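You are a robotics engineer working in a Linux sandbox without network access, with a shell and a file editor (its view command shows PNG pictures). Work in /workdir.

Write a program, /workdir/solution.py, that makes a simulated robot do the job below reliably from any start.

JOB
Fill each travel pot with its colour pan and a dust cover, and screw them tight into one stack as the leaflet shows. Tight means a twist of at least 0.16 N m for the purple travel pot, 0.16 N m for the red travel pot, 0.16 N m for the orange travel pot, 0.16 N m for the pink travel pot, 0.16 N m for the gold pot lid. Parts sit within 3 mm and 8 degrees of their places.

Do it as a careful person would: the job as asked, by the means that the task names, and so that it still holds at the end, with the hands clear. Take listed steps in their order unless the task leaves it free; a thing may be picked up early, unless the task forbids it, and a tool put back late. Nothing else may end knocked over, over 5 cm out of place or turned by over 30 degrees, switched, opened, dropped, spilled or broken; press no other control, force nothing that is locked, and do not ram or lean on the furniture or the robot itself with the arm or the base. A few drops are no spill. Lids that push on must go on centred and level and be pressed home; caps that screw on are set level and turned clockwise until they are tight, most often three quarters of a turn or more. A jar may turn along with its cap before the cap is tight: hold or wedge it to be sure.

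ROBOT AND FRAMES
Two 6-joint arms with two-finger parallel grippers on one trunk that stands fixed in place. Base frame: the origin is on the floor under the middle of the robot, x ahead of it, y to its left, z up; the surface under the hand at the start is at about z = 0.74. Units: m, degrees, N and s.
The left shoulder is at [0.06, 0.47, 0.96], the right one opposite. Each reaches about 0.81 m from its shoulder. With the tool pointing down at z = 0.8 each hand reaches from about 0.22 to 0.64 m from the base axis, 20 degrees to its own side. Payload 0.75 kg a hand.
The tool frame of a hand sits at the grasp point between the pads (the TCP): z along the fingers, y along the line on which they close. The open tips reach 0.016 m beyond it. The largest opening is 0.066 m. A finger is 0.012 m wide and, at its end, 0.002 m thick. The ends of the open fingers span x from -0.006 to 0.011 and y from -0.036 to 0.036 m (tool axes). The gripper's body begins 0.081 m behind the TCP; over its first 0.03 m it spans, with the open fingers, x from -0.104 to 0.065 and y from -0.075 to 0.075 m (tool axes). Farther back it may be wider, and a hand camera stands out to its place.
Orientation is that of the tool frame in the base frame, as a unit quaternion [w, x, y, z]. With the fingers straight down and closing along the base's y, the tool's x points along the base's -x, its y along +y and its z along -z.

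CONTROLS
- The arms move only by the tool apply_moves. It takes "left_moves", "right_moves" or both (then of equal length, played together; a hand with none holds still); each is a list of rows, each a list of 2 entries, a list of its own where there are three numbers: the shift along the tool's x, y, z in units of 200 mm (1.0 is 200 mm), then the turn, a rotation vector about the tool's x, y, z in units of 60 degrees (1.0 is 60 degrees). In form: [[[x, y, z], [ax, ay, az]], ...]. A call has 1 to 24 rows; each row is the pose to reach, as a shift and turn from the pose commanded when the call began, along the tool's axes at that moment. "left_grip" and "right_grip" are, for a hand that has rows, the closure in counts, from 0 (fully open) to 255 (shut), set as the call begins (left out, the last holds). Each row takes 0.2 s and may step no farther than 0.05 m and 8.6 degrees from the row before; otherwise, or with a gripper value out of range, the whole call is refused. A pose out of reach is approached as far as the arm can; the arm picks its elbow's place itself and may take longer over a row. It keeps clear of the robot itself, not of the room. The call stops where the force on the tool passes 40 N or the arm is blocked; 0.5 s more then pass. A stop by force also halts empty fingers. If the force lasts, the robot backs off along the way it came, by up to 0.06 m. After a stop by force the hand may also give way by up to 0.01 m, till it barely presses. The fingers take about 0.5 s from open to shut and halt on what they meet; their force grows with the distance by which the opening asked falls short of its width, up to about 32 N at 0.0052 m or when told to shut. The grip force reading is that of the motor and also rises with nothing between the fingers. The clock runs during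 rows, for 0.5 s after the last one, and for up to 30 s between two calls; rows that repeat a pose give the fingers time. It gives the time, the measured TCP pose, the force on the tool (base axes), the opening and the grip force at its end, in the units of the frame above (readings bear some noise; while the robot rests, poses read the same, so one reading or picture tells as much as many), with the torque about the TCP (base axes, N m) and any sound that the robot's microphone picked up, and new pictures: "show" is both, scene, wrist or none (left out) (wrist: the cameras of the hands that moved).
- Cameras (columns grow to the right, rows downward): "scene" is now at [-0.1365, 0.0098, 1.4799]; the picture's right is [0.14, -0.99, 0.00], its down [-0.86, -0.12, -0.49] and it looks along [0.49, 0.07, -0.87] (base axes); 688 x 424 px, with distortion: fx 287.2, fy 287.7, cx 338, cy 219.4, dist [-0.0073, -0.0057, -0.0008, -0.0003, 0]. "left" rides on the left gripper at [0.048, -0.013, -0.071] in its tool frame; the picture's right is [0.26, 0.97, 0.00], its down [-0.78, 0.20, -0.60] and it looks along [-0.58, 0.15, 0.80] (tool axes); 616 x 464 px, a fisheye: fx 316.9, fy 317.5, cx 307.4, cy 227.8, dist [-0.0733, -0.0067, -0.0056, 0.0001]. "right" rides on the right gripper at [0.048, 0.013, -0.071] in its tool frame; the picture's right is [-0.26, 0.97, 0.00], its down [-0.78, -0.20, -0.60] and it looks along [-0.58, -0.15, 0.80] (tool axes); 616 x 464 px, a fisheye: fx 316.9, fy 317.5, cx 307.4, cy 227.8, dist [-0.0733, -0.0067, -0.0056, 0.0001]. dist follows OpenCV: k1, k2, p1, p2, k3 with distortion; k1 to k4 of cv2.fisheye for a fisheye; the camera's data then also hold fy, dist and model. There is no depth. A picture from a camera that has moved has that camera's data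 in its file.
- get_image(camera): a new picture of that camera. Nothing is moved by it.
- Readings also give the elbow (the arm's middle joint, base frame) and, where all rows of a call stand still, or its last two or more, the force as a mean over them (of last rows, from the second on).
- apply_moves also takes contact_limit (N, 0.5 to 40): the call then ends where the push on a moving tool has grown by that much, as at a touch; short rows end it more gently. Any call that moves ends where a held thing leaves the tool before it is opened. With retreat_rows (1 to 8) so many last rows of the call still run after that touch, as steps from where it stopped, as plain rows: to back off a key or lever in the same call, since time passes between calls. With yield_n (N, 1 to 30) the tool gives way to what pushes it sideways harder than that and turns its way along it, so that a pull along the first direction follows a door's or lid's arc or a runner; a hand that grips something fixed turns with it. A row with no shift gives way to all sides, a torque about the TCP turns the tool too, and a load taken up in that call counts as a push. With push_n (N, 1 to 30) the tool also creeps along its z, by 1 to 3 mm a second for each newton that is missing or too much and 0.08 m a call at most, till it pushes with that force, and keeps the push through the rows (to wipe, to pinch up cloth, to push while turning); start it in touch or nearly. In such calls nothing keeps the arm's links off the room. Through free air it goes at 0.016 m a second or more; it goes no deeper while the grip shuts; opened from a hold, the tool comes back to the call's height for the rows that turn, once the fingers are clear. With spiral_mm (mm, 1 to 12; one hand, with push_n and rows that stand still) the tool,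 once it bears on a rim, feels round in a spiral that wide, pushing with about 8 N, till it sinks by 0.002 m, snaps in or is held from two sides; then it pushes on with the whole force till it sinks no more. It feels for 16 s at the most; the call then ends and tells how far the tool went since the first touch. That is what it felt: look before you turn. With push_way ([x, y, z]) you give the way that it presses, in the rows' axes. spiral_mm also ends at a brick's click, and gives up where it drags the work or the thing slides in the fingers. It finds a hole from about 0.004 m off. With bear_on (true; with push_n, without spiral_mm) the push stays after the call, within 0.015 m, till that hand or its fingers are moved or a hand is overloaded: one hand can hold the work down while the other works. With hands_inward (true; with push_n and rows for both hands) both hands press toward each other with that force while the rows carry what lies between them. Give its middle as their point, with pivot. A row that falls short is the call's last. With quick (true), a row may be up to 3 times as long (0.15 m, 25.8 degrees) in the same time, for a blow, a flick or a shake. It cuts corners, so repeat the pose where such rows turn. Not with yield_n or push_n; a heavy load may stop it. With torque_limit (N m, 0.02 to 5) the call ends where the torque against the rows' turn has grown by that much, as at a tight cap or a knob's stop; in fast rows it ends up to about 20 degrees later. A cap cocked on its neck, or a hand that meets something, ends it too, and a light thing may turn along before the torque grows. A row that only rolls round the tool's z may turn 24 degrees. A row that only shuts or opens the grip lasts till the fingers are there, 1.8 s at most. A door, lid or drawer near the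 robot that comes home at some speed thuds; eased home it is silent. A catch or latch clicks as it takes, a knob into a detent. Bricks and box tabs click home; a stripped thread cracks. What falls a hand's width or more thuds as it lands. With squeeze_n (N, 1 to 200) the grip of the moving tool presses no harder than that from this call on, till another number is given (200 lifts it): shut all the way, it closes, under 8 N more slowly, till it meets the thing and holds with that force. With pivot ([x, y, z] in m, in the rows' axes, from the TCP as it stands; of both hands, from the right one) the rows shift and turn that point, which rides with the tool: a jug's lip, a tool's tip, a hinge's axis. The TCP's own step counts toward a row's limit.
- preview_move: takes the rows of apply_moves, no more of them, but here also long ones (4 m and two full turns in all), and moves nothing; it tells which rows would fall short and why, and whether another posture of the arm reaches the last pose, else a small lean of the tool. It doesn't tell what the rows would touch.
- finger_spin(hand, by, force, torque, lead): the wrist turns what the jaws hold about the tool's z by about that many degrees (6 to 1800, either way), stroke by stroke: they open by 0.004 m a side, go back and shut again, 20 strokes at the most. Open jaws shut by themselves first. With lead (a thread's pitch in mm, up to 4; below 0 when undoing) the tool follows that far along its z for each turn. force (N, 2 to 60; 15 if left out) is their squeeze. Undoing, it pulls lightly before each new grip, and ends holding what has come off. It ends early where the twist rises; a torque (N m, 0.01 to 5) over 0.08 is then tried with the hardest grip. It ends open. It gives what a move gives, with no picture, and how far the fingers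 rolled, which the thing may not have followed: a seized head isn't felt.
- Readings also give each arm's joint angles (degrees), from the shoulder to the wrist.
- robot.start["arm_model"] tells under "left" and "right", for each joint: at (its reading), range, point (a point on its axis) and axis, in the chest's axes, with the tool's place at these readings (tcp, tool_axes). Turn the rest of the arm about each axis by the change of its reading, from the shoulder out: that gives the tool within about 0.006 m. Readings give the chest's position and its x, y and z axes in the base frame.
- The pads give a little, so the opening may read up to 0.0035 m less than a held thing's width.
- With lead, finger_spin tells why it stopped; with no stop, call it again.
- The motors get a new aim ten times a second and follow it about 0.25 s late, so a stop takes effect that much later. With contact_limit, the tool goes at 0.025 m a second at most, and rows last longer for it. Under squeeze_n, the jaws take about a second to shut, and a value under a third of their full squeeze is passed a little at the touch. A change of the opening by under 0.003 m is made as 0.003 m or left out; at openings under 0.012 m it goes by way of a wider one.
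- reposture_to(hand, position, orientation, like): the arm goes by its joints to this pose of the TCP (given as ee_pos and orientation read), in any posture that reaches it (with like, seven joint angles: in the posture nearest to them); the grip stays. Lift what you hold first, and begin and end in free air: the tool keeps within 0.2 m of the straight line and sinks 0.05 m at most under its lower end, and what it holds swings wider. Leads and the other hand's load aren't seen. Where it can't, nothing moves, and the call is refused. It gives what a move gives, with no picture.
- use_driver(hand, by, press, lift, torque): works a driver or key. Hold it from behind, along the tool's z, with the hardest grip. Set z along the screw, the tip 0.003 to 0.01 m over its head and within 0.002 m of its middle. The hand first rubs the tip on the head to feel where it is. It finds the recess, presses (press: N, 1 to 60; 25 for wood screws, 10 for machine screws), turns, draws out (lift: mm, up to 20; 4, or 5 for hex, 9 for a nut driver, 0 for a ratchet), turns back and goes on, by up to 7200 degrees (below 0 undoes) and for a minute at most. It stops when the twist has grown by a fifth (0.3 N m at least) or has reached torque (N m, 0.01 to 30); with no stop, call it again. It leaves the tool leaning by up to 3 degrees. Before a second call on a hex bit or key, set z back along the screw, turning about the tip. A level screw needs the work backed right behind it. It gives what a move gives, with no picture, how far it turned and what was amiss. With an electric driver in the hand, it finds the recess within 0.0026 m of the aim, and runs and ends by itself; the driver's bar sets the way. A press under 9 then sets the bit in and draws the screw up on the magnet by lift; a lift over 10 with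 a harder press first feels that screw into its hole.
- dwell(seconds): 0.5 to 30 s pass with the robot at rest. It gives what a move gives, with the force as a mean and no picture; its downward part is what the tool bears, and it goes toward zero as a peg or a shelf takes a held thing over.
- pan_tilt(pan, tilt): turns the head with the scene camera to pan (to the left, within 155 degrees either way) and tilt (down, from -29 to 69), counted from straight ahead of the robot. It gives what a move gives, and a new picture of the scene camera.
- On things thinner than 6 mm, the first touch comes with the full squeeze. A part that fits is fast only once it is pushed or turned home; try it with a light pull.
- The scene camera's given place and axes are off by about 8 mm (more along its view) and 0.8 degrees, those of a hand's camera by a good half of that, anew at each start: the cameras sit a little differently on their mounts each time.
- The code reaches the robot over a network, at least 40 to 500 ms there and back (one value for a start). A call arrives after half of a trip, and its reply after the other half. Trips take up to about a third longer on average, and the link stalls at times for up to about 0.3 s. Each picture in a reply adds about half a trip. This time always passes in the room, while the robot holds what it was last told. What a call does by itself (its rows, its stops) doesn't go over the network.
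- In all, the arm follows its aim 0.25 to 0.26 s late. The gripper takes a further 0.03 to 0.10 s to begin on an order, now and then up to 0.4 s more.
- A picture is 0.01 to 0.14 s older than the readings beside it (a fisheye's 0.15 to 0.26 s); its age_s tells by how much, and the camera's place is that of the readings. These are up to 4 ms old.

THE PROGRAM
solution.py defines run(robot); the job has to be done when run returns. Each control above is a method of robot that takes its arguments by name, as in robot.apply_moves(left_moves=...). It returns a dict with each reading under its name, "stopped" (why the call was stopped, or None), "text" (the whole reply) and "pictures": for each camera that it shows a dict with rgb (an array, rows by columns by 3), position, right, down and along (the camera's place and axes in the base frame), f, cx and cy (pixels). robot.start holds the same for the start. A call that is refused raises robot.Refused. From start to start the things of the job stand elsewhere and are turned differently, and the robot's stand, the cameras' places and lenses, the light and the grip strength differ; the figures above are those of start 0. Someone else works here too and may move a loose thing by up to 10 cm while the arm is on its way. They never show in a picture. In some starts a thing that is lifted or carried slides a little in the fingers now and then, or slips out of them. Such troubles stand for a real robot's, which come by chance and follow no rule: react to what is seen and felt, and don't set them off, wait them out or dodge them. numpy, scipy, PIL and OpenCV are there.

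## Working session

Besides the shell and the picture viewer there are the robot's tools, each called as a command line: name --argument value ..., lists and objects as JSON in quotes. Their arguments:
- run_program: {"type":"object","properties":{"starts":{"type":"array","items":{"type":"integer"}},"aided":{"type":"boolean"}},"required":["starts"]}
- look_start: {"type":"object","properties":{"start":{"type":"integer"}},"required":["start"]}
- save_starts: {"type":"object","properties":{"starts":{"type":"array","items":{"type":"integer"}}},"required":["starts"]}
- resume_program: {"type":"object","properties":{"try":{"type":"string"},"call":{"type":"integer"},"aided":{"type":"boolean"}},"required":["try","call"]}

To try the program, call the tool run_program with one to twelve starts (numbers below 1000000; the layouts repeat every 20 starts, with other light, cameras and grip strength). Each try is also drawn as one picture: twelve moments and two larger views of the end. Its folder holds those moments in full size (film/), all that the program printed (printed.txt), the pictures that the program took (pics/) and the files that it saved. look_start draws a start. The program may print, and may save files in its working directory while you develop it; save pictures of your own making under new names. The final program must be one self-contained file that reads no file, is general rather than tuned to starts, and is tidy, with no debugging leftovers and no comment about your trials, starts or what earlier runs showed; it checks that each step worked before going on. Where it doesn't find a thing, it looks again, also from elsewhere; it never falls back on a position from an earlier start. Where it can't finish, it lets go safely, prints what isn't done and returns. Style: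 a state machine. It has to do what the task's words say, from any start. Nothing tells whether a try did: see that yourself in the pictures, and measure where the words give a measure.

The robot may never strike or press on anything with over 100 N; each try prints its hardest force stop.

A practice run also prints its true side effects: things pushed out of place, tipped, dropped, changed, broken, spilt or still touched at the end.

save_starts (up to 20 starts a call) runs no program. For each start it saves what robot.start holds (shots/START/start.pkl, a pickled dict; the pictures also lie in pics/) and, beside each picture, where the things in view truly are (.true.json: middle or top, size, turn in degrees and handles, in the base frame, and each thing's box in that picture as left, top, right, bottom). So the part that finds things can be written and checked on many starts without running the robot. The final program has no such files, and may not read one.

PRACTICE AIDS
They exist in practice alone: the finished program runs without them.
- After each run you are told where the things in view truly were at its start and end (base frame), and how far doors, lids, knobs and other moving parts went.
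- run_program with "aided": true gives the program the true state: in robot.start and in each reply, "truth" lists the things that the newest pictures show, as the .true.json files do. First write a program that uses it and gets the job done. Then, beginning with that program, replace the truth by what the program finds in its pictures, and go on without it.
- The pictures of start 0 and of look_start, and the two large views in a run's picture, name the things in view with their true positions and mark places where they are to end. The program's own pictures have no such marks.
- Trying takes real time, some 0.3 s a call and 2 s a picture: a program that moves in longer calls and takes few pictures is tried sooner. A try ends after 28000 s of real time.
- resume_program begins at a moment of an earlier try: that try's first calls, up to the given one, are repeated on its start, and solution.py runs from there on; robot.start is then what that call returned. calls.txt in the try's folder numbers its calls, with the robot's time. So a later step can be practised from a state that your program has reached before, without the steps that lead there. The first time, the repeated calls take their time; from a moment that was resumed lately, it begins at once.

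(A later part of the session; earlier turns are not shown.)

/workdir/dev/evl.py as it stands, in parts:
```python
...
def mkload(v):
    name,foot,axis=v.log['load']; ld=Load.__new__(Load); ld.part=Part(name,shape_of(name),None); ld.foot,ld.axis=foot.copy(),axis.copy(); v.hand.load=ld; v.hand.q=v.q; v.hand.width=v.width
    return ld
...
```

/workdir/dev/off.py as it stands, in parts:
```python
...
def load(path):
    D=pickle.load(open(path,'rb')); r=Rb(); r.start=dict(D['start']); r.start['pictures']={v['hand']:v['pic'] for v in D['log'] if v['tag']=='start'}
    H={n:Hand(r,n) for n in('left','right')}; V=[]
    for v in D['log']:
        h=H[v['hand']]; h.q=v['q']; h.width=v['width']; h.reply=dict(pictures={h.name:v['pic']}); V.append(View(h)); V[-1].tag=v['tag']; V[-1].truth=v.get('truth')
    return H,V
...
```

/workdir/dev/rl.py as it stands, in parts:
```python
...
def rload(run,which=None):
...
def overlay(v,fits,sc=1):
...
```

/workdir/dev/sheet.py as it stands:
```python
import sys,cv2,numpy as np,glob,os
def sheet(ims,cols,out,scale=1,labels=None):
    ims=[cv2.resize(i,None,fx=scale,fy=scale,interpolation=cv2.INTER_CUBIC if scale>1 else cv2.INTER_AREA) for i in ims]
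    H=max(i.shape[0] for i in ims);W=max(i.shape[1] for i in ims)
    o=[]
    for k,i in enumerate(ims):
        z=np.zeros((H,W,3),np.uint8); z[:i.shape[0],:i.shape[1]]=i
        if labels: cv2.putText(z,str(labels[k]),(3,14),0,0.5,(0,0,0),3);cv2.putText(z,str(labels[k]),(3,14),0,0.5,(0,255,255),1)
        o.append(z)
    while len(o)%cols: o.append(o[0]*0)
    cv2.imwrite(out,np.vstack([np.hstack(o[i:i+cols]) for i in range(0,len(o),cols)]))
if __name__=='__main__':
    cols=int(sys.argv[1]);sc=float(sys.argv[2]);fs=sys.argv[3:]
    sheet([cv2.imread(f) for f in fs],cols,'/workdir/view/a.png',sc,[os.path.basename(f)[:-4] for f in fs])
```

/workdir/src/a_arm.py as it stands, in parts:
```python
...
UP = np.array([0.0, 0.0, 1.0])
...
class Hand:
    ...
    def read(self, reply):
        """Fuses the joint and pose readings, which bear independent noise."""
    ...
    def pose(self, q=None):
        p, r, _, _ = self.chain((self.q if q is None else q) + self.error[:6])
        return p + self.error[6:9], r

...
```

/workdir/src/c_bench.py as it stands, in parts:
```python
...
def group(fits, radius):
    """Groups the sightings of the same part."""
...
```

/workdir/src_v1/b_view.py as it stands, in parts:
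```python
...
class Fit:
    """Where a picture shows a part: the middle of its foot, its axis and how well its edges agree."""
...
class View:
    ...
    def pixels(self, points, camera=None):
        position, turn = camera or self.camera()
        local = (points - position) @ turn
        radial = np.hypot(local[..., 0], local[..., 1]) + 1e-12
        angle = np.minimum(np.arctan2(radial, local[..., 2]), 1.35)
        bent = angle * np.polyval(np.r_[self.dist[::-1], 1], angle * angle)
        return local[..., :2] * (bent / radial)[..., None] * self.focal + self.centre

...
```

```bash
cd /workdir && cat > dev/c4.py <<'E'
import sys
exec(open('dev/evl.py').read().split("import os\nRUNS")[0]); import os
def crop(v,fits,at,sc=3,half=300):
    im=overlay(v,fits,sc); c=(v.pixels(at[None])[0]*sc).astype(int)
    im=cv2.copyMakeBorder(im,half,half,half,half,0)
    return im[c[1]:c[1]+2*half,c[0]:c[0]+2*half]
if __name__=='__main__':
    ims=[]
    for a in sys.argv[1:]:
        run,k=a.split(':'); H,V=rload(run,[int(k)]); v=V[int(k)]; ld=mkload(v); p,R=v.hand.pose()
        f=Fit(v,ld.part.shape,p+R@ld.foot,R@ld.axis,0,np.eye(3))
        ims.append(crop(v,[f],f.place+0.008*UP,2,250))
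    sheet(ims,min(3,len(ims)),'view/a.png',1,sys.argv[1:])
E
python3 dev/c4.py 023_start6:79 023_start6:135 023_start14:88 023_start10:156 023_start12:63 023_start13:179
```

```text
(no output)
```

View /workdir/view/a.png

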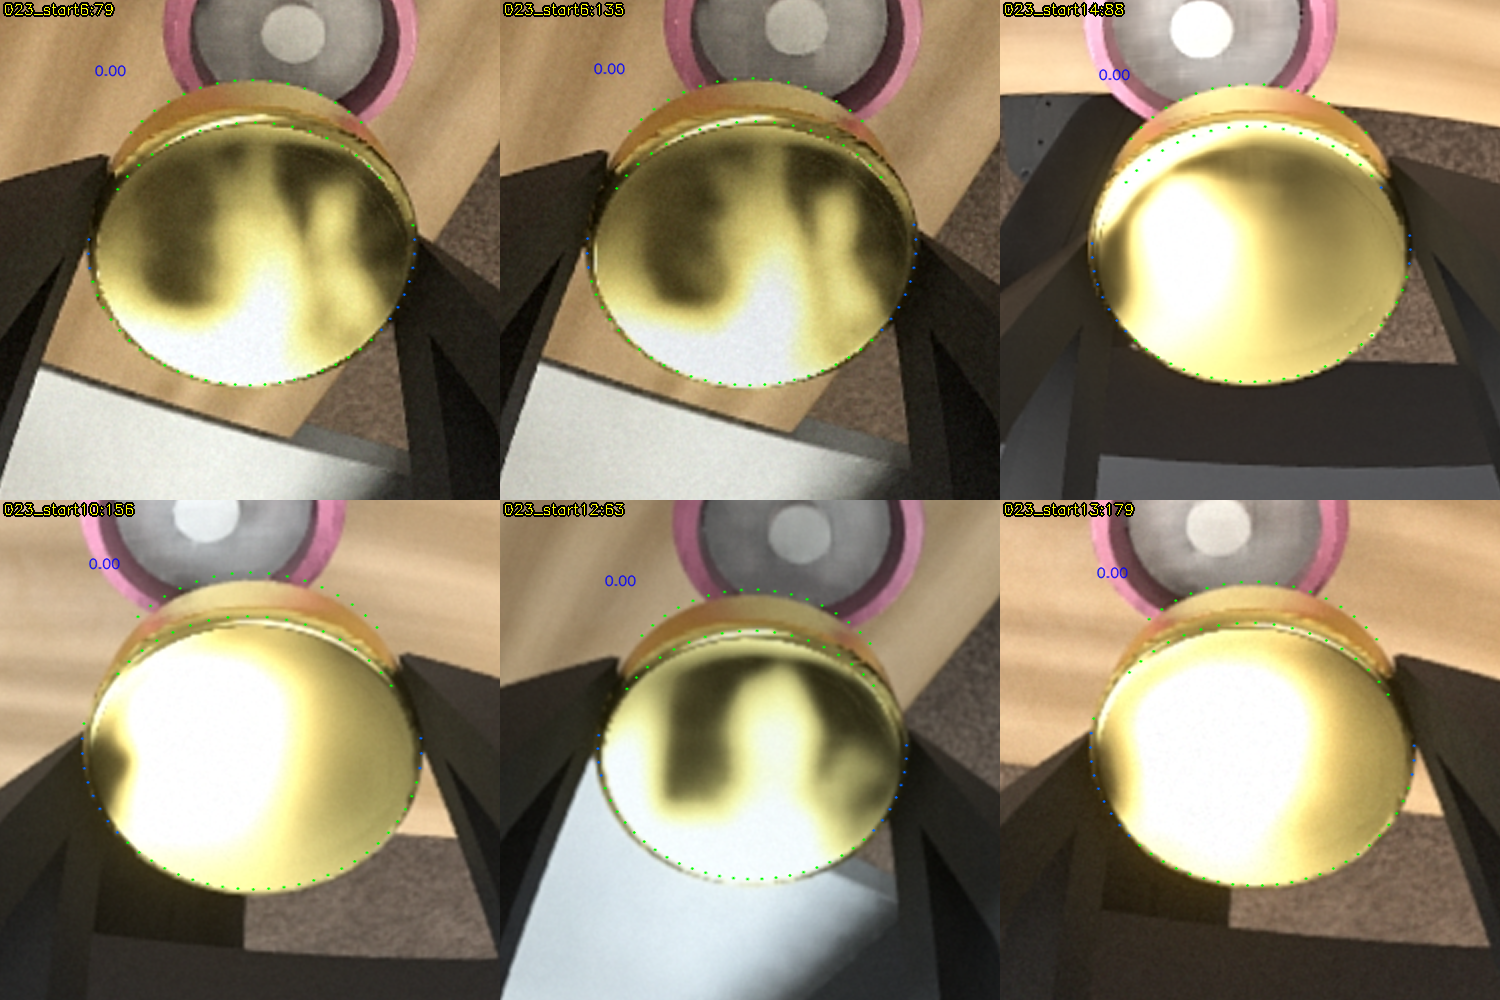

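```bash
cd /workdir && python3 dev/sum.py 023_start13 | cut -c1-330 | grep -vE '^(HOLD|SET_DOWN|RECOVER|STAGE|CLEAR)'; python3 - <<'E'
import pickle,numpy as np
for r in ['023_start13','023_start15']:
    D=pickle.load(open(f'runs/{r}/log.pkl','rb'))
    for k,v in enumerate(D['log']):
        if v['load']:
            n=v['load'][0].split()
            T=[(t['centre'],t['tilt']) for t in v['truth'] if all(w in t['name'] for w in n) and t['centre'][2]>0.76]
            print(r,k,v['tag'],v['load'][0],T[-1:],(v['load'][1]*1000).round(1),(v['load'][2]*57.3).round(1),round(v['width']*1000,1))
E
```

```text
== runs/023_start13/trace.txt
SURVEY0
CHOOSE_SITE0 site [ 0.38 -0.06  0.74] right
PICK0 right pink pot part0.97(-0.1,-0.2,0.9)
PUT0 right held0.99 d(-0.7,-0.8) a(0.2,-0.1)
PICK0 right black pot part0.92(0.9,0.7,0.2)
PUT0 right held0.98 d(-0.4,0.1) a(0.4,0.2)
PICK0 left purple pot part0.93(-1.2,-0.9,0.5)
PUT0 left held1.00 d(1.0,-0.2) a(-0.1,0.0)
PICK0 right purple pot part0.95(2.6,1.1,1.3)
SET_ON0 held0.98 d(0.0,-0.8) a(0.5,0.1) top0.91(0.3,-0.0,0.4) R0.4
TIGHTEN0 | 0.3 0.5 0.4 0.4 0.4 0.4 0.6 0.5 0.3 0.6 0.3 1.4 1.9 2.2 2.2 4.1
INSPECT0 top0.95(-0.3,2.8,0.1)
PICK1 right purple pan part1.00(0.1,-0.6,0.2)
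FILL1 held1.00 d(-0.8,0.7) a(0.0,-0.2) top0.92(-0.1,-0.3,-0.3)
INSPECT1 top0.93(0.2,0.2,0.1) fill1.00(-1.3,0.0,10.3)
PICK2 right cover part1.00(0.7,0.1,0.6)
FILL2 held0.89 d(0.0,-0.4) a(0.3,-0.1) top0.94(0.0,0.1,0.3)
INSPECT2 top0.93(0.3,0.3,-0.4) fill1.00(0.3,-0.2,20.9)
PICK3 left red pot part0.94(-0.7,-1.5,0.1)
PUT3 left held0.99 d(0.0,0.1) a(0.3,-0.3)
PICK3 right red pot part0.95(2.3,2.4,1.6)
SET_ON3 held1.00 d(0.2,-0.4) a(0.5,0.2) top0.90(-1.0,0.3,-0.4) R0.2
TIGHTEN3 | 0.4 0.5 0.6 0.4 0.6 0.4 0.5 0.4 0.5 0.4 0.4 1.2 2.4 3.9
INSPECT3 top1.00(1.6,2.3,-0.7)
PICK4 right red pan part1.00(-0.3,-1.3,1.6)
FILL4 held1.00 d(-0.1,0.1) a(-0.0,-0.1) top0.96(0.0,-0.0,1.6)
INSPECT4 top0.93(0.2,0.1,1.5) fill1.00(0.4,1.1,10.8)
PICK5 right cover part1.00(0.1,-0.6,0.2)
FILL5 held0.81 d(-0.3,4.2) a(-13.0,-0.3) TROUBLE the cover has slid in the fingers
FREE5 right
PUT5 right held0.80 d(-0.3,-4.6) a(13.4,-0.0)
REVIEW5 top0.98(-0.1,-0.2,-0.1) NOTE find_filling failed
SEARCH5 NOTE [('cover', [385, 56]), ('orange pot', [579, 3]), ('pink pan', [585, 97]), ('lid', [578, -96]), ('cover', [366, -200]), ('pink pot', [480, -70]), ('orange pan', [560, -303]), ('cover', [294, -256]), ('black pot', [381, -54])]
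PICK5 right cover part1.00(2.1,-1.0,0.2)
FILL5 held0.92 d(-0.1,-0.1) a(0.5,0.3) top0.94(0.6,0.4,0.2)
INSPECT5 top0.97(1.0,1.0,0.8) fill1.00(-0.6,-0.5,21.0)
PICK6 right orange pot part0.98(0.1,0.2,0.2)
PUT6 right held0.90 d(-0.6,0.0) a(-0.4,-0.3)
PICK6 right orange pot part0.95(0.1,-0.6,0.2)
SET_ON6 held0.98 d(-0.1,-0.1) a(0.3,0.2) top0.88(-0.3,-0.6,-0.2) R0.7
TIGHTEN6 | 0.4 0.5 0.6 0.3 0.4 0.7 0.7 0.4 0.4 0.6 0.5 0.8 1.6 2.0 2.0 2.8 3.5
INSPECT6 top1.00(1.3,2.2,-0.3)
PICK7 right orange pan part1.00(1.1,-1.1,1.8)
FILL7 held0.95 d(0.7,-0.3) a(-1.0,1.6) top0.85(-0.8,-0.7,-1.0)
INSPECT7 top0.81(0.4,0.2,-0.2) fill1.00(-0.4,1.0,11.1)
PICK8 right cover part1.00(-0.0,-0.6,0.8)
FILL8 held0.85 d(-0.2,-0.4) a(-0.1,0.1) top0.86(0.3,0.2,0.2)
INSPECT8 top0.85(0.2,0.5,-1.7) fill1.00(-0.9,-0.3,22.2)
PICK9 right pink pot part0.89(1.9,1.8,0.6)
SET_ON9 held1.00 d(1.3,-0.4) a(0.4,-0.2) TROUBLE the pink pot has slid in the fingers
FREE9 right
PUT9 right held1.00 d(-0.0,0.1) a(-0.1,-0.1)
REVIEW9 NOTE find_top failed top0.86(-0.5,0.1,1.6)
SEARCH9 NOTE [('cover', [385, 56]), ('pink pan', [585, 97]), ('lid', [579, -97]), ('pink pot', [329, -150]), ('black pot', [383, -51])]
PICK9 right pink pot part0.91(-0.6,-0.2,0.7)
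SET_ON9 held0.98 d(-0.3,-0.4) a(0.2,-0.2) top0.89(0.6,-1.5,-0.6) R0.6
TIGHTEN9 | 0.3 0.5 0.4 0.4 0.7 0.7 0.3 0.2 0.3 0.6 0.5 1.3 1.5 1.8 2.4 2.6 3.7
INSPECT9 top0.87(2.6,-1.7,-0.2)
PICK10 left pink pan part1.00(1.2,-1.9,-0.2)
PUT10 left held1.00 d(0.9,0.6) a(-0.4,-0.0)
PICK10 right pink pan part1.00(2.3,-1.1,1.0)
FILL10 held1.00 d(-1.6,0.2) a(0.6,0.1) top0.95(-0.4,-0.4,-0.9)
INSPECT10 top0.93(-0.3,-0.6,-1.1) fill1.00(0.9,0.9,11.7)
PICK11 left cover part1.00(-0.3,-1.1,1.3)
PUT11 left held0.91 d(0.4,0.1) a(0.7,-0.0)
PICK11 right cover part1.00(1.1,-0.5,1.4)
FILL11 held0.98 d(-1.1,-2.9) a(0.2,1.3) top0.96(-0.3,0.1,-1.0) !stopped in row 4 (right hand): the held thing left the tool; the commanded pose is now the measured one TROUBLE stopped in row 4 (right hand): the held thing left the tool; the commanded pose is now the measured one
FREE11 right
REVIEW11 NOTE find_top failed
SEARCH11
FIND_STACK11
FIND_STACK11 NOTE [('lid', [580, -97]), ('black pot', [386, -56])]
CENTRE11 TROUBLE the cover was not found
FREE11 right
REVIEW11 top0.69(-0.5,0.5,-0.7) NOTE find_filling failed
SEARCH11 NOTE [('lid', [580, -97]), ('black pot', [385, -55])]
CENTRE11 TROUBLE the cover was not found
FREE11 right
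REVIEW11 NOTE find_top failed
SEARCH11
FIND_STACK11
FIND_STACK11 NOTE [('lid', [579, -97]), ('black pot', [384, -56])]
CENTRE11 TROUBLE the cover was not found
FREE11 right
REVIEW11 NOTE find_top failed
SEARCH11
FIND_STACK11
FIND_STACK11 NOTE [('lid', [580, -97]), ('black pot', [384, -55])]
CENTRE11 TROUBLE the cover was not found
FREE11 right
REVIEW11 top0.90(1.4,0.5,-0.5) fill0.93(0.0,-0.8,21.2)
SEARCH12 NOTE [('lid', [580, -97]), ('black pot', [386, -55])]
PICK12 right lid part0.89(0.4,0.7,-0.4)
PUT12 right held0.84 d(-2.3,0.5) a(1.5,1.0)
PICK12 right lid part0.90(-2.0,-0.2,0.1)
SET_ON12 held0.90 d(-0.8,0.4) a(-0.2,-0.2) top0.96(-0.1,-0.9,-0.7) R0.6
TIGHTEN12 | 0.3 0.3 0.5 0.6 0.6 0.4 0.5 0.5 0.4 0.4 0.8 2.3 2.0 2.7 2.2 3.1 3.8
INSPECT12 top0.74(1.6,-4.1,-1.2)
FINISH13
023_start13 13 put pink pot [([0.489, -0.075, 0.78], 0)] [ 0.5  0.  20.8] [ -0.1   0.  -57.3] 49.1
023_start13 15 put black pot [([0.389, -0.062, 0.781], 0)] [-0.5  0.  20.6] [  0.2  -0.1 -57.3] 49.0
023_start13 17 put purple pot [([0.302, 0.07, 0.78], 0)] [-0.8  0.  19.7] [  0.1   0.1 -57.3] 49.1
023_start13 19 set_on purple pot [([0.361, -0.075, 0.809], 0)] [-0.2  0.  19.7] [  0.1   0.  -57.3] 49.0
023_start13 22 fill purple pan [([0.405, -0.036, 0.823], 0)] [ 0.6  0.  21.6] [ -0.1   0.1 -57.3] 34.2
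023_start13 25 fill cover [([0.406, -0.036, 0.823], 0)] [ 0.   0.  19.7] [ -0.1  -0.2 -57.3] 10.2
023_start13 28 put red pot [([0.31, 0.06, 0.781], 0)] [ 0.3  0.  19.5] [ -0.2   0.1 -57.3] 48.6
023_start13 30 set_on red pot [([0.362, -0.069, 0.835], 0)] [ 1.1  0.  23.2] [ -0.3  -0.  -57.3] 48.5
023_start13 33 fill red pan [([0.406, -0.033, 0.848], 0)] [-0.4  0.  21.8] [  0.1   0.1 -57.3] 34.2
023_start13 36 fill cover [([0.389, -0.056, 0.791], 0)] [-0.5  0.  19.2] [  0.   -0.1 -57.3] 10.5
023_start13 37 put cover [([0.389, -0.056, 0.791], 0)] [-0.9 -0.4 23.4] [-13.   -0.4 -55.8] 10.5
023_start13 50 fill cover [([0.389, -0.056, 0.791], 0)] [ 1.8  0.  20.3] [ -0.3   0.1 -57.3] 10.5
023_start13 53 put orange pot [([0.548, -0.183, 0.78], 0)] [10.3  0.  16. ] [-36.2  -0.2 -44.4] 49.0
023_start13 55 set_on orange pot [([0.365, -0.068, 0.859], 0)] [-0.  0. 20.] [  0.1  -0.2 -57.3] 48.6
023_start13 58 fill orange pan [([0.413, -0.031, 0.87], 2)] [ 0.3  0.  22. ] [ -0.1  -0.2 -57.3] 34.3
023_start13 61 fill cover [([0.392, -0.055, 0.791], 0)] [ 0.4  0.  19.7] [ -0.    0.2 -57.3] 10.2
023_start13 64 set_on pink pot [([0.369, -0.063, 0.885], 1)] [ 1.9  0.  21.5] [ -0.4  -0.  -57.3] 48.6
023_start13 65 put pink pot [([0.339, -0.151, 0.781], 0)] [ 3.3 -0.  21.1] [  0.   -0.2 -57.3] 48.6
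023_start13 78 set_on pink pot [([0.365, -0.066, 0.884], 1)] [-0.6  0.  20.8] [  0.1  -0.2 -57.3] 48.5
023_start13 81 put pink pan [([0.319, 0.04, 0.769], 1)] [ 3.3  0.  23.4] [-14.7  -0.  -55.4] 34.2
023_start13 83 fill pink pan [([0.416, -0.033, 0.9], 0)] [ 1.   0.  20.9] [ -0.2  -0.  -57.3] 34.2
023_start13 86 put cover [([0.395, -0.058, 0.791], 0)] [ 0.2  0.  20.1] [ -0.   -0.  -57.3] 10.5
023_start13 88 fill cover [([0.395, -0.058, 0.791], 0)] [ 3.4  0.  27.2] [ -0.5  -0.2 -57.3] 10.5
023_start13 177 put lid [([0.549, -0.132, 0.773], 0)] [ 3.3  0.  21.5] [-15.   -0.  -55.3] 49.0
023_start13 179 set_on lid [([0.366, -0.07, 0.9], 0)] [ 0.4  0.  18.8] [  0.1  -0.  -57.3] 49.0
023_start15 13 put cover [([0.481, -0.281, 0.771], 0)] [ 0.7  0.  19.7] [ -0.1   0.1 -57.3] 10.5
023_start15 15 put black pot [([0.343, -0.161, 0.783], 0)] [-0.1  0.  19.8] [  0.1  -0.1 -57.3] 48.5
023_start15 17 put purple pot [([0.313, 0.059, 0.782], 0)] [ 0.2  0.  20.8] [ -0.   -0.  -57.3] 49.0
023_start15 19 set_on purple pot [([0.312, -0.172, 0.809], 4)] [-0.3  0.  19.5] [  0.   -0.1 -57.3] 48.5
023_start15 22 put purple pan [([0.531, -0.122, 0.77], 0)] [ 4.3  0.  21.2] [-20.8  -0.  -53.4] 34.3
023_start15 24 fill purple pan [([0.36, -0.139, 0.827], 0)] [ 1.9  0.  26.2] [ -0.3  -0.1 -57.3] 34.3
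023_start15 27 fill cover [([0.359, -0.139, 0.82], 0)] [ 0.5  0.  20. ] [ -0.1  -0.  -57.3] 10.3
023_start15 30 put red pot [([0.292, 0.07, 0.78], 0)] [ 0.7  0.  20.3] [ -0.2  -0.  -57.3] 48.5
023_start15 32 set_on red pot [([0.31, -0.17, 0.834], 3)] [-0.6  0.  19.4] [  0.   -0.1 -57.3] 48.8
023_start15 35 fill red pan [([0.361, -0.137, 0.849], 0)] [ 0.8  0.  21.1] [ -0.2   0.  -57.3] 34.3
023_start15 50 fill cover [([0.358, -0.138, 0.846], 0)] [-0.5  0.  19.6] [  0.2   0.  -57.3] 10.5
023_start15 53 put orange pot [([0.392, 0.0, 0.778], 0)] [ 0.2  0.  20.1] [  0.1  -0.1 -57.3] 49.3
023_start15 55 set_on orange pot [([0.312, -0.171, 0.859], 1)] [ 0.3  0.  19.5] [ -0.1   0.  -57.3] 48.5
023_start15 58 fill orange pan [([0.358, -0.138, 0.872], 0)] [ 0.2  0.  21.1] [  0.1  -0.1 -57.3] 34.5
023_start15 61 put cover [([0.46, -0.171, 0.769], 0)] [ 2.6  0.  19.6] [-14.9   0.  -55.3] 10.3
023_start15 63 fill cover [([0.359, -0.139, 0.874], 1)] [-0.2  0.  19.2] [  0.2  -0.  -57.3] 10.5
023_start15 66 put pink pot [([0.432, -0.02, 0.782], 0)] [ 2.3  0.  19.2] [ -8.1  -0.  -56.7] 48.5
023_start15 68 set_on pink pot [([0.313, -0.17, 0.885], 0)] [ 0.4  0.  19.3] [  0.2   0.1 -57.3] 49.0
023_start15 71 fill pink pan [([0.36, -0.137, 0.899], 0)] [-0.5  0.  21.2] [  0.1   0.1 -57.3] 34.5
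```

```bash
cd /workdir && awk '/^PICK 11 right/,/^REVIEW 11/' runs/023_start13/trace.txt | cut -c1-260 | head -50; echo; awk '/^PICK 1 right purple pan/,/^INSPECT 1/' runs/023_start15/trace.txt | cut -c1-260 | tail -32
```

```text
PICK 11 right cover real 1465
  #445 939.8 l st [ 249.94  400.17 1020.69   -0.05    0.17] w 26.5 F [0.9, -1.2, 0.6] M [0.06, -0.09, 0.02]  
     miss [-0.06  0.17  0.69 -0.05  0.17] lag [-0.01  0.14  0.02  0.06 -0.01 -0.01]
  #446 943.0 r st [ 309.81 -132.82  988.8     5.78   -0.01] w 66.0 F [-6.4, -6.9, -1.0] M [-0.23, 0.16, -0.01]  
  #447 946.2 r st [351.42  40.17 808.16   9.96   0.02] w 66.0 F [-5.2, -9.4, -0.8] M [0.27, -0.08, 0.02]  
     miss [ 1.42  0.17  0.66 -0.04  0.02] lag [ 0.04 -0.19  0.5   0.18 -0.25 -0.11]
   view 87 right orange pot [394 -58 831] t0 y166 | cover [394 -58 842] t0 y-95 | pink pot [394 -58 857] t0 y13
   find_part: support 1.00 [351.13  39.49 741.39] moved [ 1.13 -0.51  1.39]
  #448 948.3 r st [350.22  39.4  759.39  10.07  -0.04] w 27.0 F [4.6, 6.9, -2.1] M [-0.19, 0.1, -0.01]  
     miss [-0.91 -0.09 -0.81  0.07 -0.04] lag [-0.07  0.06 -0.27  0.    0.17  0.07]
  #449 949.7 r st [351.66  41.01 761.11   9.83   0.2 ] w 27.0 F [8.0, 13.0, -1.6] M [-0.2, 0.12, -0.01]  
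     miss [ 0.53  1.52  0.91 -0.17  0.2 ] lag [-0.06 -0.22  0.54  0.1  -0.18 -0.23]
  #450 951.1 r st [351.17  39.83 758.71   9.84   0.02] w 27.0 F [10.1, 16.6, -2.6] M [-0.21, 0.17, 0.04]  
     miss [ 0.04  0.34 -1.49 -0.16  0.02] lag [-0.05 -0.21  0.13  0.11  0.12 -0.23]
  #451 952.5 r st [351.04  40.5  763.25   9.78   0.18] w 27.0 F [-3.2, -6.8, -0.9] M [0.14, -0.05, -0.01]  
     miss [-0.1   1.01  3.05 -0.22  0.18] lag [-0.06  0.23  0.15  0.   -0.19 -0.22]
  #452 953.5 r st [352.4   42.35 767.93   9.83   0.51] w 10.5 F [-9.6, -14.6, 0.7] M [0.17, -0.23, 0.0]  
  #453 955.3 r st [353.4   43.61 795.34   9.82   0.77] w 10.5 F [9.2, 13.2, 0.0] M [-0.18, 0.19, -0.08]  
     miss [ 1.    1.27  2.42 -0.01  0.26] lag [-0.04 -0.04  0.5   0.19 -0.19 -0.11]
FILL 11  real 1490
  #454 958.4 r st [398.31 -27.76 923.55  14.93   0.2 ] w 10.5 F [-3.1, -3.9, -1.9] M [0.15, -0.23, -0.02]  
     miss [ 1.02 -0.09  1.85 -0.07  0.2 ] lag [ 0.04  0.11  0.11  0.18  0.01 -0.11]
   view 88 right cover [394 -58 842] t0 y-95 | pink pan [395 -56 856] t0 y-179 | pink pot [394 -58 857] t0 y13
   held: support 0.98 foot [ 2.25 -0.3  24.28] d [-1.11 -0.3  -2.92] axis [-0.26  1.08] was [-0.51 -0.19]
   find_top: support 0.96 [385.58 -55.35 840.2 ] moved [-0.3   0.07 -1.  ]
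  #455 960.2 r st [386.27 -52.07 906.4   15.07   0.19] w 0.0 F [-8.1, -10.4, -2.5] M [0.16, -0.2, -0.01] ['stopped in row 4 (right hand): the held thing left the tool; the commanded pose is now the measured one'] stopped in row 4 (right hand): the held thing l
TROUBLE stopped in row 4 (right hand): the held thing left the tool; the commanded pose is now the measured one
RECOVER 11  real 1499
FREE 11 right real 1499
  #456 961.2 r st [386.74 -51.57 905.82  15.06   0.39] w 8.0 F [-3.1, -3.1, -1.9] M [0.17, -0.19, 0.02]  
  #457 963.0 r st [388.55 -48.92 950.74  15.01   1.93] w 8.0 F [1.3, 2.7, 0.0] M [0.04, 0.01, 0.01]  
     miss [ 1.82  2.65  9.92 -0.06  1.54] lag [-0.02  0.2   0.14  0.01  0.08 -0.06]
  #458 963.9 r st [387.58 -49.79 950.56  14.97   1.63] w 8.0 F [-3.9, -5.3, -0.6] M [0.12, -0.27, -0.02]  
REVIEW 11  real 1503

PICK 1 right purple pan real 343
  #102 226.5 r st [ 529.94 -120.09  810.52   -0.04    0.07] w 66.0 F [-4.8, -3.0, -1.2] M [-0.03, -0.1, 0.01]  
     miss [-0.06 -0.09  1.52 -0.04  0.07] lag [ 0.01  0.2  -0.13 -0.06 -0.01 -0.02]
   view 23 right black pot [ 339 -160  756] t0 y123 | purple pot [ 339 -160  781] t0 y179
   find_part: support 1.00 [ 527.47 -120.51  739.81] moved [-2.53 -0.51 -0.19]
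  #103 228.6 r st [ 527.5  -122.07  760.31    0.04    0.04] w 52.0 F [-4.0, -2.9, -1.6] M [0.1, -0.1, -0.01]  
     miss [ 0.03 -1.56 -0.6   0.04  0.04] lag [ 0.13  0.26 -0.63 -0.06  0.4   0.09]
  #104 230.0 r st [ 527.59 -120.01  762.75   -0.23    0.21] w 52.0 F [-2.7, -2.0, -1.0] M [0.0, -0.19, 0.02]  
     miss [ 0.12  0.5   1.85 -0.23  0.21] lag [-0.02  0.29 -0.22 -0.03  0.14 -0.21]
  #105 231.7 r st [ 526.73 -120.83  759.08   -0.04   -0.14] w 52.0 F [4.1, 3.0, -1.5] M [-0.02, 0.06, -0.01]  
     miss [-0.73 -0.32 -1.82 -0.04 -0.14] lag [ 0.01 -0.08 -0.2  -0.03  0.14 -0.02]
  #106 233.1 r st [ 528.26 -119.84  763.6     0.03    0.26] w 52.0 F [6.9, 4.8, -0.6] M [-0.2, 0.14, 0.02]  
     miss [0.8  0.67 2.7  0.03 0.26] lag [-0.02  0.22  0.1   0.06 -0.05  0.01]
  #107 234.1 r st [ 528.95 -119.57  766.16    0.03    0.31] w 34.3 F [-8.2, -6.0, 0.9] M [0.08, -0.1, -0.04]  
  #108 235.9 r st [ 528.54 -118.83  791.56    0.01    0.55] w 34.3 F [10.6, 7.4, -0.6] M [-0.11, 0.25, -0.02]  
     miss [-0.41  0.74  0.4  -0.03  0.24] lag [-0.01  0.25 -0.49 -0.14  0.39  0.05]
FILL 1  real 356
  #109 238.9 r st [ 359.09 -137.51  844.72    0.14   -0.12] w 34.3 F [-1.5, -1.8, -2.9] M [0.15, -0.23, 0.01]  
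     miss [ 0.81 -1.36 -0.12  0.14 -0.12] lag [ 0.18 -0.   -0.02 -0.04 -0.08  0.18]
   view 24 right black pot [ 339 -160  756] t0 y123 | purple pot [ 339 -160  781] t0 y179 | purple pan [ 360 -139  827] t0 y-164
   held: support 1.00 foot [-0.17  0.   25.  ] d [-2.07  0.   -1.25] axis [-0.22 -0.37] was [-0.31 -0.07]
   find_top: support 0.94 [ 337.06 -159.64  764.67] moved [-1.24 -1.12 -0.63]
  #110 241.0 r st [ 337.69 -159.77  825.14    0.21    0.55] w 34.3 F [-0.5, -0.5, -1.0] M [0.05, -0.16, 0.02]  
     miss [0.81 0.07 1.17 0.21 0.33] lag [ 0.02  0.19 -0.08  0.15  0.18  0.06]
  #111 242.4 r st [ 336.77 -160.04  824.85    0.14    0.25] w 34.3 F [-1.1, -1.5, -0.6] M [0.06, -0.12, 0.04]  
     miss [-0.11 -0.2   0.88  0.14  0.03] lag [-0.    0.15 -0.05 -0.03 -0.08  0.17]
  #112 244.0 r st [ 337.12 -159.62  813.72    0.21    0.41] w 34.3 F [0.8, -0.4, -1.0] M [0.13, -0.23, 0.0]  
     miss [ 0.24  0.22 -0.25  0.21  0.18] lag [-0.03  0.01 -0.09  0.05  0.23  0.16]
  #113 245.0 r st [ 336.97 -159.84  813.8     0.21    0.33] w 43.2 F [0.1, 1.0, -1.8] M [0.16, -0.23, 0.05]  
  #114 246.8 r st [ 336.64 -160.11  836.47    0.13    0.34] w 43.2 F [2.3, 2.9, -0.1] M [-0.17, 0.17, 0.01]  
     miss [-0.34 -0.27 -0.32 -0.09  0.02] lag [ 0.02  0.03 -0.12 -0.04  0.1  -0.05]
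INSPECT 1  real 372
```

```bash
cd /workdir && python3 dev/sum.py 023_start15 | cut -c1-330 | grep -vE '^(HOLD|SET_DOWN|RECOVER|STAGE|CLEAR)' | head -60;  awk '/^FILL 5/,/^REVIEW 5/' runs/023_start15/trace.txt | cut -c1-300 | head -12; grep -n -B3 -A3 'left the tool' runs/023_start15/calls.txt | cut -c1-300
```

```text
== runs/023_start15/trace.txt
SURVEY0
CHOOSE_SITE0 site [ 0.34 -0.16  0.74] right
PICK0 right cover part1.00(0.7,0.1,-0.5)
PUT0 right held0.87 d(-0.3,0.1) a(0.3,0.1)
PICK0 right black pot part0.89(0.2,-1.3,-3.7)
PUT0 right held0.99 d(-1.0,-1.8) a(0.2,0.4)
PICK0 left purple pot part0.95(-0.3,-0.7,-0.0)
PUT0 left held0.99 d(-0.2,-0.2) a(0.4,0.2)
PICK0 right purple pot part0.92(0.6,0.7,-2.4)
SET_ON0 held0.99 d(-0.7,1.6) a(-3.0,-0.3) top1.00(-0.7,-0.1,-1.1) R0.5
TIGHTEN0 | 0.3 0.4 0.5 0.6 0.5 0.4 0.4 0.6 0.4 0.6 0.4 0.3 1.9 2.3 2.3 4.4
INSPECT0 top0.95(-1.0,1.6,-0.6)
PICK1 right purple pan part1.00(2.5,-0.1,-0.7)
PUT1 right held1.00 d(-0.9,1.8) a(0.1,-0.3)
PICK1 right purple pan part1.00(-2.5,-0.5,-0.2)
FILL1 held1.00 d(-2.1,-1.2) a(0.1,-0.3) top0.94(-1.2,-1.1,-0.6)
INSPECT1 top0.93(0.9,0.8,-0.1) fill1.00(0.0,-0.1,11.2)
PICK2 right cover part1.00(1.8,-0.4,-0.4)
FILL2 held0.87 d(-0.3,0.4) a(0.7,-0.2) top0.96(-0.0,-0.2,-1.0)
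INSPECT2 top1.00(0.5,0.4,-0.8) fill1.00(0.0,-0.5,20.6)
PICK3 left red pot part0.96(-0.1,-1.0,-0.5)
PUT3 left held0.99 d(-0.3,0.1) a(0.4,0.0)
PICK3 right red pot part0.93(-0.0,1.4,-0.9)
SET_ON3 held0.99 d(-0.1,1.7) a(-2.5,-0.4) top0.79(-0.3,0.1,-1.2) R0.7
TIGHTEN3 | 0.6 0.6 0.7 0.6 0.9 1.0 0.6 0.7 0.8 0.6 0.8 0.2 1.0 0.3 0.7 0.5 | 0.4 0.7 0.2 0.6 1.6 2.1 2.5 2.3 2.4 2.9 4.5
INSPECT3 top0.93(-0.7,-1.1,-0.6)
PICK4 right red pan part1.00(1.4,-0.3,0.3)
FILL4 held0.98 d(-2.0,1.2) a(0.2,-0.2) top0.94(0.1,0.7,-1.1)
INSPECT4 top0.93(-0.1,-0.2,-1.1) fill1.00(-0.8,-0.9,10.4)
PICK5 right cover part1.00(1.3,0.0,-0.2)
FILL5 !stopped in row 9 (right hand): the held thing left the tool; the commanded pose is now the measured one TROUBLE stopped in row 9 (right hand): the held thing left the tool; the commanded pose is now the measured one
FREE5 right
REVIEW5 top0.98(-0.6,-0.3,-0.3) NOTE find_filling failed
SEARCH5 NOTE [('cover', [403, 84]), ('cover', [543, -209]), ('orange pot', [479, 139]), ('pink pot', [482, 31]), ('cover', [382, -166]), ('orange pan', [404, -308]), ('pink pan', [310, -293]), ('lid', [289, -27]), ('black pot', [336, -159])]
PICK5 right cover part1.00(1.5,0.7,-0.7)
FILL5 held0.84 d(0.6,2.6) a(0.4,-0.3) top0.98(0.8,0.7,-1.0)
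INSPECT5 top1.00(0.2,0.3,-1.2) fill0.94(0.0,-0.5,21.0)
PICK6 left orange pot part0.87(-0.7,0.2,-0.4)
PUT6 left held1.00 d(-0.0,0.2) a(0.3,0.1)
PICK6 right orange pot part0.94(0.1,0.9,1.0)
SET_ON6 held0.93 d(-0.3,0.7) a(0.4,-0.3) top0.90(-0.1,-0.6,-1.4) R0.9
TIGHTEN6 | 0.8 0.6 0.3 0.2 0.4 0.2 0.6 0.2 0.6 0.6 0.8 2.4 2.2 3.3
INSPECT6 top0.90(-0.4,0.3,-1.0)
PICK7 right orange pan part0.98(1.7,-0.6,1.0)
FILL7 held0.95 d(0.1,0.6) a(-0.3,-1.0) top0.92(-0.4,0.4,-1.5)
INSPECT7 top0.98(1.0,-1.1,-1.3) fill0.89(-0.2,-0.8,11.7)
PICK8 right cover part1.00(1.0,0.4,-0.2)
PUT8 right held0.86 d(-0.1,0.4) a(0.7,0.5)
PICK8 right cover part1.00(-0.3,-1.3,-0.7)
FILL8 held0.83 d(0.2,0.2) a(0.4,-0.5) top0.98(-1.3,1.2,-1.2)
INSPECT8 top1.00(1.0,-0.5,-1.2) fill0.89(-1.0,0.6,21.9)
PICK9 left pink pot part0.91(-0.2,-0.5,0.7)
PUT9 left held1.00 d(0.0,0.6) a(0.4,-0.0)
PICK9 right pink pot part0.93(0.7,1.7,1.1)
SET_ON9 held0.99 d(0.2,0.9) a(0.3,0.0) top0.90(-0.1,0.3,-1.1) R0.9
TIGHTEN9 | 0.5 0.3 0.4 0.3 0.5 0.8 0.4 0.3 0.4 0.6 0.6 1.6 2.2 2.1 3.1 3.2 4.2
INSPECT9 top0.86(-0.1,-0.8,-2.9)
PICK10 right pink pan part1.00(0.9,-1.1,-0.2)
FILL10 held1.00 d(-1.8,1.7) a(0.4,-0.2) top0.83(-0.3,0.1,-2.4)
FILL 5  real 720
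  #213 428.1 r st [ 362.8  -142.68  865.71   -0.24   -0.01] w 0.0 F [-0.4, 0.3, 0.7] M [0.03, -0.1, 0.02] ['stopped in row 9 (right hand): the held thing left the tool; the commanded pose is now the measured one'] stopped in row 9 (right hand): the held thing left the tool; the commanded pose is now
TROUBLE stopped in row 9 (right hand): the held thing left the tool; the commanded pose is now the measured one
RECOVER 5  real 726
FREE 5 right real 726
  #214 429.5 r st [ 362.67 -142.6   865.69   -0.31   -0.02] w 8.0 F [-0.1, 0.0, -0.4] M [0.03, -0.11, 0.01]  
  #215 431.4 r st [ 364.54 -139.31  908.52   -0.47    1.47] w 8.0 F [0.4, 0.9, -0.9] M [0.05, -0.13, -0.01]  
     miss [ 1.87  3.29  7.82 -0.16  1.49] lag [-0.14  0.21  0.08  0.08  0.1  -0.22]
  #216 432.2 r st [ 364.13 -139.74  908.67   -0.46    1.3 ] w 8.0 F [-0.1, -0.8, 1.5] M [0.06, 0.04, 0.04]  
REVIEW 5  real 731
FILL 5  real 828
  #239 500.4 r st [ 356.25 -136.95  862.29   -0.13   -0.06] w 10.5 F [1.1, 1.3, -0.7] M [-0.19, 0.17, 0.01]  
```

```bash
cd /workdir && cat > dev/zc.py <<'E'
import re,glob,sys,numpy as np
rows=[]
for p in sorted(glob.glob(f'runs/{sys.argv[1]}*/trace.txt')):
    L=open(p).read().split('\n'); i=0
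    while i<len(L):
        m=re.match(r'PICK (\d+) (\w+) (.*?) real',L[i])
        if m:
            hand,name=m.group(2),m.group(3); j=i+1; seq=[]; on=False
            while j<len(L) and not re.match(r'[A-Z_]+ ',L[j]):
                if 'find_part' in L[j]: on=True
                c=re.match(r'\s+#\d+ \S+ \w st \[(.*?)\] w (\S+)',L[j])
                if c and on: seq.append([np.array(list(map(float,c.group(1).split()))),float(c.group(2)),None])
                c=re.match(r'\s+miss \[(.*?)\]',L[j])
                if c and on and seq: seq[-1][2]=np.array(list(map(float,c.group(1).split())))
                j+=1
            k=[n for n,s in enumerate(seq) if s[2] is None]
            if k:
                k=k[0]; st=seq[k-1][0]; sh=np.array([60,470 if hand=='left' else -470])
                t=np.radians(st[4]); out=np.hypot(*(st[:2]-sh))-200*np.sin(t)*np.cos(np.radians(st[3])); stretch=np.hypot(out,st[2]+200*np.cos(t)-960)
                rows.append((stretch,p.split('/')[1],hand,name,st[4],[round(s[2][2],1) for s in seq[:k]],[round(np.hypot(*s[2][:2]),1) for s in seq[:k]],round(seq[k][0][2]-st[2],1)))
        i+=1
for r in sorted(rows,key=lambda r:r[0]):
    if r[0]>float(sys.argv[2]): print('%.0f'%r[0],r[1][4:],r[2][0],r[3],'t%.0f'%r[4],'z',*r[5],'| xy',*r[6],'| close',r[7])
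R=np.array([(r[0],r[5][0],r[5][-1],r[5][-1]+r[7],len(r[5]),r[6][-1]) for r in rows])
for a,b in ((0,450),(450,520),(520,550),(550,570),(570,580),(580,600)):
    s=R[(R[:,0]>a)&(R[:,0]<=b)]
    print(a,b,len(s),'rms first %.1f last %.1f closed %.1f max %.1f n %.1f xy %.1f'%(*np.sqrt((s[:,1:4]**2).mean(0)),abs(s[:,3]).max(),s[:,4].mean(),s[:,5].mean()))
E
python3 dev/zc.py 023 578
```

```text
578 start10 r purple pan t-0 z -0.2 -0.8 -0.8 0.3 | xy 1.4 1.4 2.0 1.2 | close 0.2
579 start12 l cover t0 z -1.0 0.1 1.1 0.1 | xy 2.2 1.7 1.8 2.2 | close 0.0
579 start13 r orange pot t39 z 0.8 3.0 0.9 -0.2 | xy 1.4 1.5 1.4 1.2 | close 0.1
579 start11 r orange pot t8 z -1.0 3.0 1.5 -0.9 | xy 1.3 2.1 0.6 0.5 | close 1.5
579 start10 r purple pot t21 z -0.2 2.0 4.2 -3.0 | xy 2.2 1.1 1.0 1.7 | close 0.6
580 start6 r lid t21 z -0.3 | xy 0.1 | close 1.2
580 start8 r cover t-0 z -1.4 -1.0 0.1 -1.0 | xy 1.7 0.2 1.0 0.7 | close 0.1
580 start10 r pink pot t0 z -0.6 -1.4 -0.8 | xy 1.2 0.8 0.5 | close 0.3
581 start12 l orange pan t0 z -3.6 -3.0 3.1 -0.0 | xy 2.1 1.3 2.2 0.9 | close 0.2
581 start15 l pink pot t8 z -0.6 | xy 0.4 | close -0.5
581 start10 r red pan t0 z 1.3 3.1 -4.6 1.5 | xy 1.1 1.0 1.2 1.2 | close 2.0
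581 start6 l red pan t0 z -3.2 0.2 | xy 0.7 0.7 | close 1.9
581 start12 l cover t0 z -0.8 | xy 0.7 | close 1.8
581 start10 r red pan t15 z -1.3 -0.6 | xy 2.3 0.5 | close 0.6
582 start8 r pink pan t0 z 2.0 0.5 | xy 1.5 0.6 | close 0.8
582 start15 r black pot t-0 z -1.2 1.3 -2.0 -1.4 | xy 0.5 0.5 0.4 0.2 | close 1.1
582 start8 r pink pot t-0 z 0.8 | xy 0.4 | close -4.9
582 start15 r purple pan t21 z -3.2 5.6 0.7 | xy 0.3 1.2 0.1 | close -0.7
583 start11 r black pot t27 z -1.8 -0.8 | xy 0.8 0.1 | close -0.4
583 start11 r red pot t0 z -0.1 2.0 2.0 0.2 | xy 1.3 0.2 0.4 1.0 | close -0.1
583 start14 l cover t8 z -1.1 0.2 | xy 0.3 0.5 | close 0.1
583 start13 r pink pot t0 z 2.7 -2.1 1.6 1.5 | xy 1.5 1.5 1.2 1.0 | close 0.1
583 start11 r red pan t-0 z -1.4 -0.6 | xy 0.9 0.5 | close 0.2
583 start14 r lid t-0 z -0.5 | xy 0.6 | close -0.1
584 start15 r purple pan t0 z -0.6 1.8 -1.8 2.7 | xy 1.6 0.5 0.8 1.0 | close 2.6
584 start12 l cover t0 z 2.5 0.6 0.5 4.8 | xy 1.7 2.1 1.7 2.9 | close 0.0
585 start12 l purple pan t-0 z -4.3 1.8 0.6 | xy 1.0 1.1 0.8 | close 0.3
585 start13 r red pot t-0 z 1.8 -1.6 2.2 2.4 | xy 2.5 2.6 1.4 2.1 | close 0.8
585 start11 r black pot t0 z 3.8 -2.1 -1.4 -0.3 | xy 1.9 0.8 0.3 0.5 | close 0.2
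585 start10 r orange pan t-0 z -2.7 -1.7 3.4 1.5 | xy 1.4 0.9 1.6 0.5 | close 0.6
585 start15 r pink pot t-0 z -0.9 | xy 0.3 | close 0.2
585 start6 l pink pan t-0 z -3.0 1.4 1.3 -2.1 | xy 1.4 1.2 0.4 1.7 | close 2.3
586 start14 r pink pot t0 z 1.9 -0.4 | xy 1.1 0.8 | close 0.3
586 start13 r lid t15 z 0.6 | xy 0.3 | close 1.5
586 start14 r cover t0 z -0.7 -1.5 0.0 0.0 | xy 1.3 1.9 1.3 1.3 | close 0.1
586 start12 r purple pan t21 z -2.0 4.2 -0.6 | xy 1.0 1.2 0.5 | close -0.2
587 start14 r orange pot t0 z -3.3 -2.3 0.5 1.8 | xy 1.9 1.1 1.1 0.8 | close 0.2
587 start6 l cover t-0 z 0.1 1.9 1.8 1.4 | xy 0.9 0.9 0.5 0.6 | close 1.0
587 start15 r purple pot t-0 z -1.6 0.2 -0.6 | xy 0.8 1.0 0.3 | close 0.2
587 start13 r cover t0 z -0.8 0.9 -1.5 3.0 | xy 0.9 1.6 0.3 1.0 | close 4.7
587 start12 r cover t0 z 0.7 0.1 1.3 -1.4 | xy 0.9 1.0 1.0 0.5 | close -0.1
587 start13 r lid t-0 z 4.2 -0.2 | xy 1.7 0.5 | close 0.0
588 start6 l orange pan t-0 z 1.0 -2.6 -0.6 | xy 0.3 1.9 0.4 | close -0.2
588 start14 l lid t33 z -1.0 -1.2 -0.9 -0.9 | xy 1.2 1.2 1.3 0.7 | close -0.3
588 start11 r orange pot t0 z 1.2 -2.7 -0.1 | xy 0.7 0.5 0.7 | close -0.2
588 start15 r red pot t-0 z -1.4 -1.0 | xy 0.4 0.6 | close 0.3
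588 start14 r red pot t0 z -0.5 | xy 0.2 | close -0.7
588 start14 r cover t21 z 0.1 2.1 -0.0 | xy 2.4 1.6 0.5 | close 1.0
589 start13 r purple pot t-0 z 5.0 -3.6 -0.6 | xy 2.0 1.1 0.3 | close 0.2
590 start11 r pink pot t0 z 0.8 -1.7 5.1 1.9 | xy 2.1 1.0 2.7 1.1 | close 2.2
590 start12 r cover t15 z 4.1 3.4 2.7 1.0 | xy 1.1 1.4 1.3 1.3 | close -0.1
590 start6 l cover t-0 z 0.5 | xy 0.6 | close -0.0
590 start6 l orange pan t21 z 3.1 -0.7 -0.5 -0.0 | xy 0.8 1.1 1.2 1.1 | close 1.7
591 start14 r cover t-0 z 0.1 | xy 0.6 | close -0.6
592 start13 l pink pan t15 z 0.5 0.6 2.8 0.9 | xy 1.2 1.5 0.5 0.5 | close 1.0
594 start14 l red pot t21 z 3.3 4.4 3.9 1.2 | xy 0.8 1.0 1.4 1.1 | close -3.9
0 450 35 rms first 0.9 last 0.5 closed 0.6 max 1.1 n 2.6 xy 0.7
450 520 32 rms first 1.0 last 0.7 closed 0.7 max 2.4 n 2.4 xy 0.8
520 550 16 rms first 1.1 last 0.8 closed 0.7 max 1.3 n 2.4 xy 0.8
550 570 16 rms first 1.2 last 0.4 closed 0.6 max 1.5 n 2.6 xy 0.5
570 580 18 rms first 1.6 last 1.0 closed 1.0 max 2.4 n 3.2 xy 0.9
580 600 50 rms first 2.1 last 1.3 closed 2.1 max 7.7 n 2.9 xy 0.7
```

```bash
cd /workdir && cat dev/ev5.py; cat dev/ev7.py; cat dev/off.py
```

```text
exec(open('dev/evl.py').read())
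A=loadall(RUNS); ims=[];names=[]
for v in A:
    if v.log['load'] and v.log['load'][0].endswith(sys.argv[1]):
        ld=mkload(v); p,r=v.hand.pose(v.q); at=p+r@ld.foot
        c=(v.pixels((at+0.008*UP)[None])[0]).astype(int); H=int(sys.argv[2])
        im=cv2.copyMakeBorder(cv2.cvtColor(v.rgb,cv2.COLOR_RGB2BGR),H,H,H,H,0)[c[1]:c[1]+2*H,c[0]:c[0]+2*H]
        ims.append(cv2.resize(im,(340,340),interpolation=cv2.INTER_CUBIC)); names.append(f'{v.run[4:]} {v.k}')
print(len(ims)); sheet(ims[:20],5,'view/a.png',1,names[:20])
exec(open('dev/evl.py').read())
A=loadall(RUNS); ims=[];names=[]; C=[]
for v in A:
    for n,t,_ in v.T:
        if n==sys.argv[1]:
            d=np.linalg.norm(t-v.camera()[0]); px=v.pixels((t+circle(0.025,0.013,16)))
            if v.shows(px).mean()>0.6: C.append((d,v,t))
C.sort(key=lambda c:c[0])
for d,v,t in C[:12]:
    c=(v.pixels((t+0.008*UP)[None])[0]).astype(int); H=int(10.5/d)
    im=cv2.copyMakeBorder(cv2.cvtColor(v.rgb,cv2.COLOR_RGB2BGR),H,H,H,H,0)[c[1]:c[1]+2*H,c[0]:c[0]+2*H]
    ims.append(cv2.resize(im,(420,420),interpolation=cv2.INTER_CUBIC)); names.append(f'{v.run[4:]} {v.k} {d:.3f}')
sheet(ims,4,'view/a.png',1,names)
import pickle,sys,time,glob
sys.path.insert(0,'dev')
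for f in sorted(glob.glob('src/[a-c]_*.py')): exec(compile(open(f).read(),f,'exec'))
from sheet import sheet
np.set_printoptions(precision=2,suppress=True,linewidth=200)
LAY=pickle.load(open('dev/layouts.pkl','rb'))
def short(n):
    if 'dust' in n: return 'cover'
    if 'gold' in n: return 'lid'
    if 'travel' in n or 'balm' in n or 'colour pan' in n: return n.split()[0]+' '+n.split()[-1]
class Rb: pass
def load(path):
    D=pickle.load(open(path,'rb')); r=Rb(); r.start=dict(D['start']); r.start['pictures']={v['hand']:v['pic'] for v in D['log'] if v['tag']=='start'}
    H={n:Hand(r,n) for n in('left','right')}; V=[]
    for v in D['log']:
        h=H[v['hand']]; h.q=v['q']; h.width=v['width']; h.reply=dict(pictures={h.name:v['pic']}); V.append(View(h)); V[-1].tag=v['tag']; V[-1].truth=v.get('truth')
    return H,V
def overlay(v,fits,sc=1,extra=None):
    im=cv2.cvtColor(np.uint8(np.clip(v.image,0,255)),cv2.COLOR_RGB2BGR); 
    im[v.mask<0.5]=im[v.mask<0.5]*0.8+[40,0,0]
    im=cv2.resize(im,None,fx=sc,fy=sc,interpolation=cv2.INTER_CUBIC)
    for f in fits:
        side=unit(cross(f.axis,np.array([1.,0,0]))); T=np.array([cross(side,f.axis),side,f.axis]).T
        P=f.shape.outline(T.T@(v.camera()[0]-f.place),int(30*sc))@T.T+f.place
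        uv=(v.pixels(P)+0.5)*sc-0.5
        for u in uv: cv2.circle(im,tuple(np.round(u*16).astype(int).tolist()),8,(0,255,0),-1,cv2.LINE_AA,4)
        cv2.putText(im,'%s %.2f'%(f.name,f.support),tuple((uv.min(0)-[0,4]).astype(int).tolist()),0,0.45,(255,0,0),1,cv2.LINE_AA)
    return im
```

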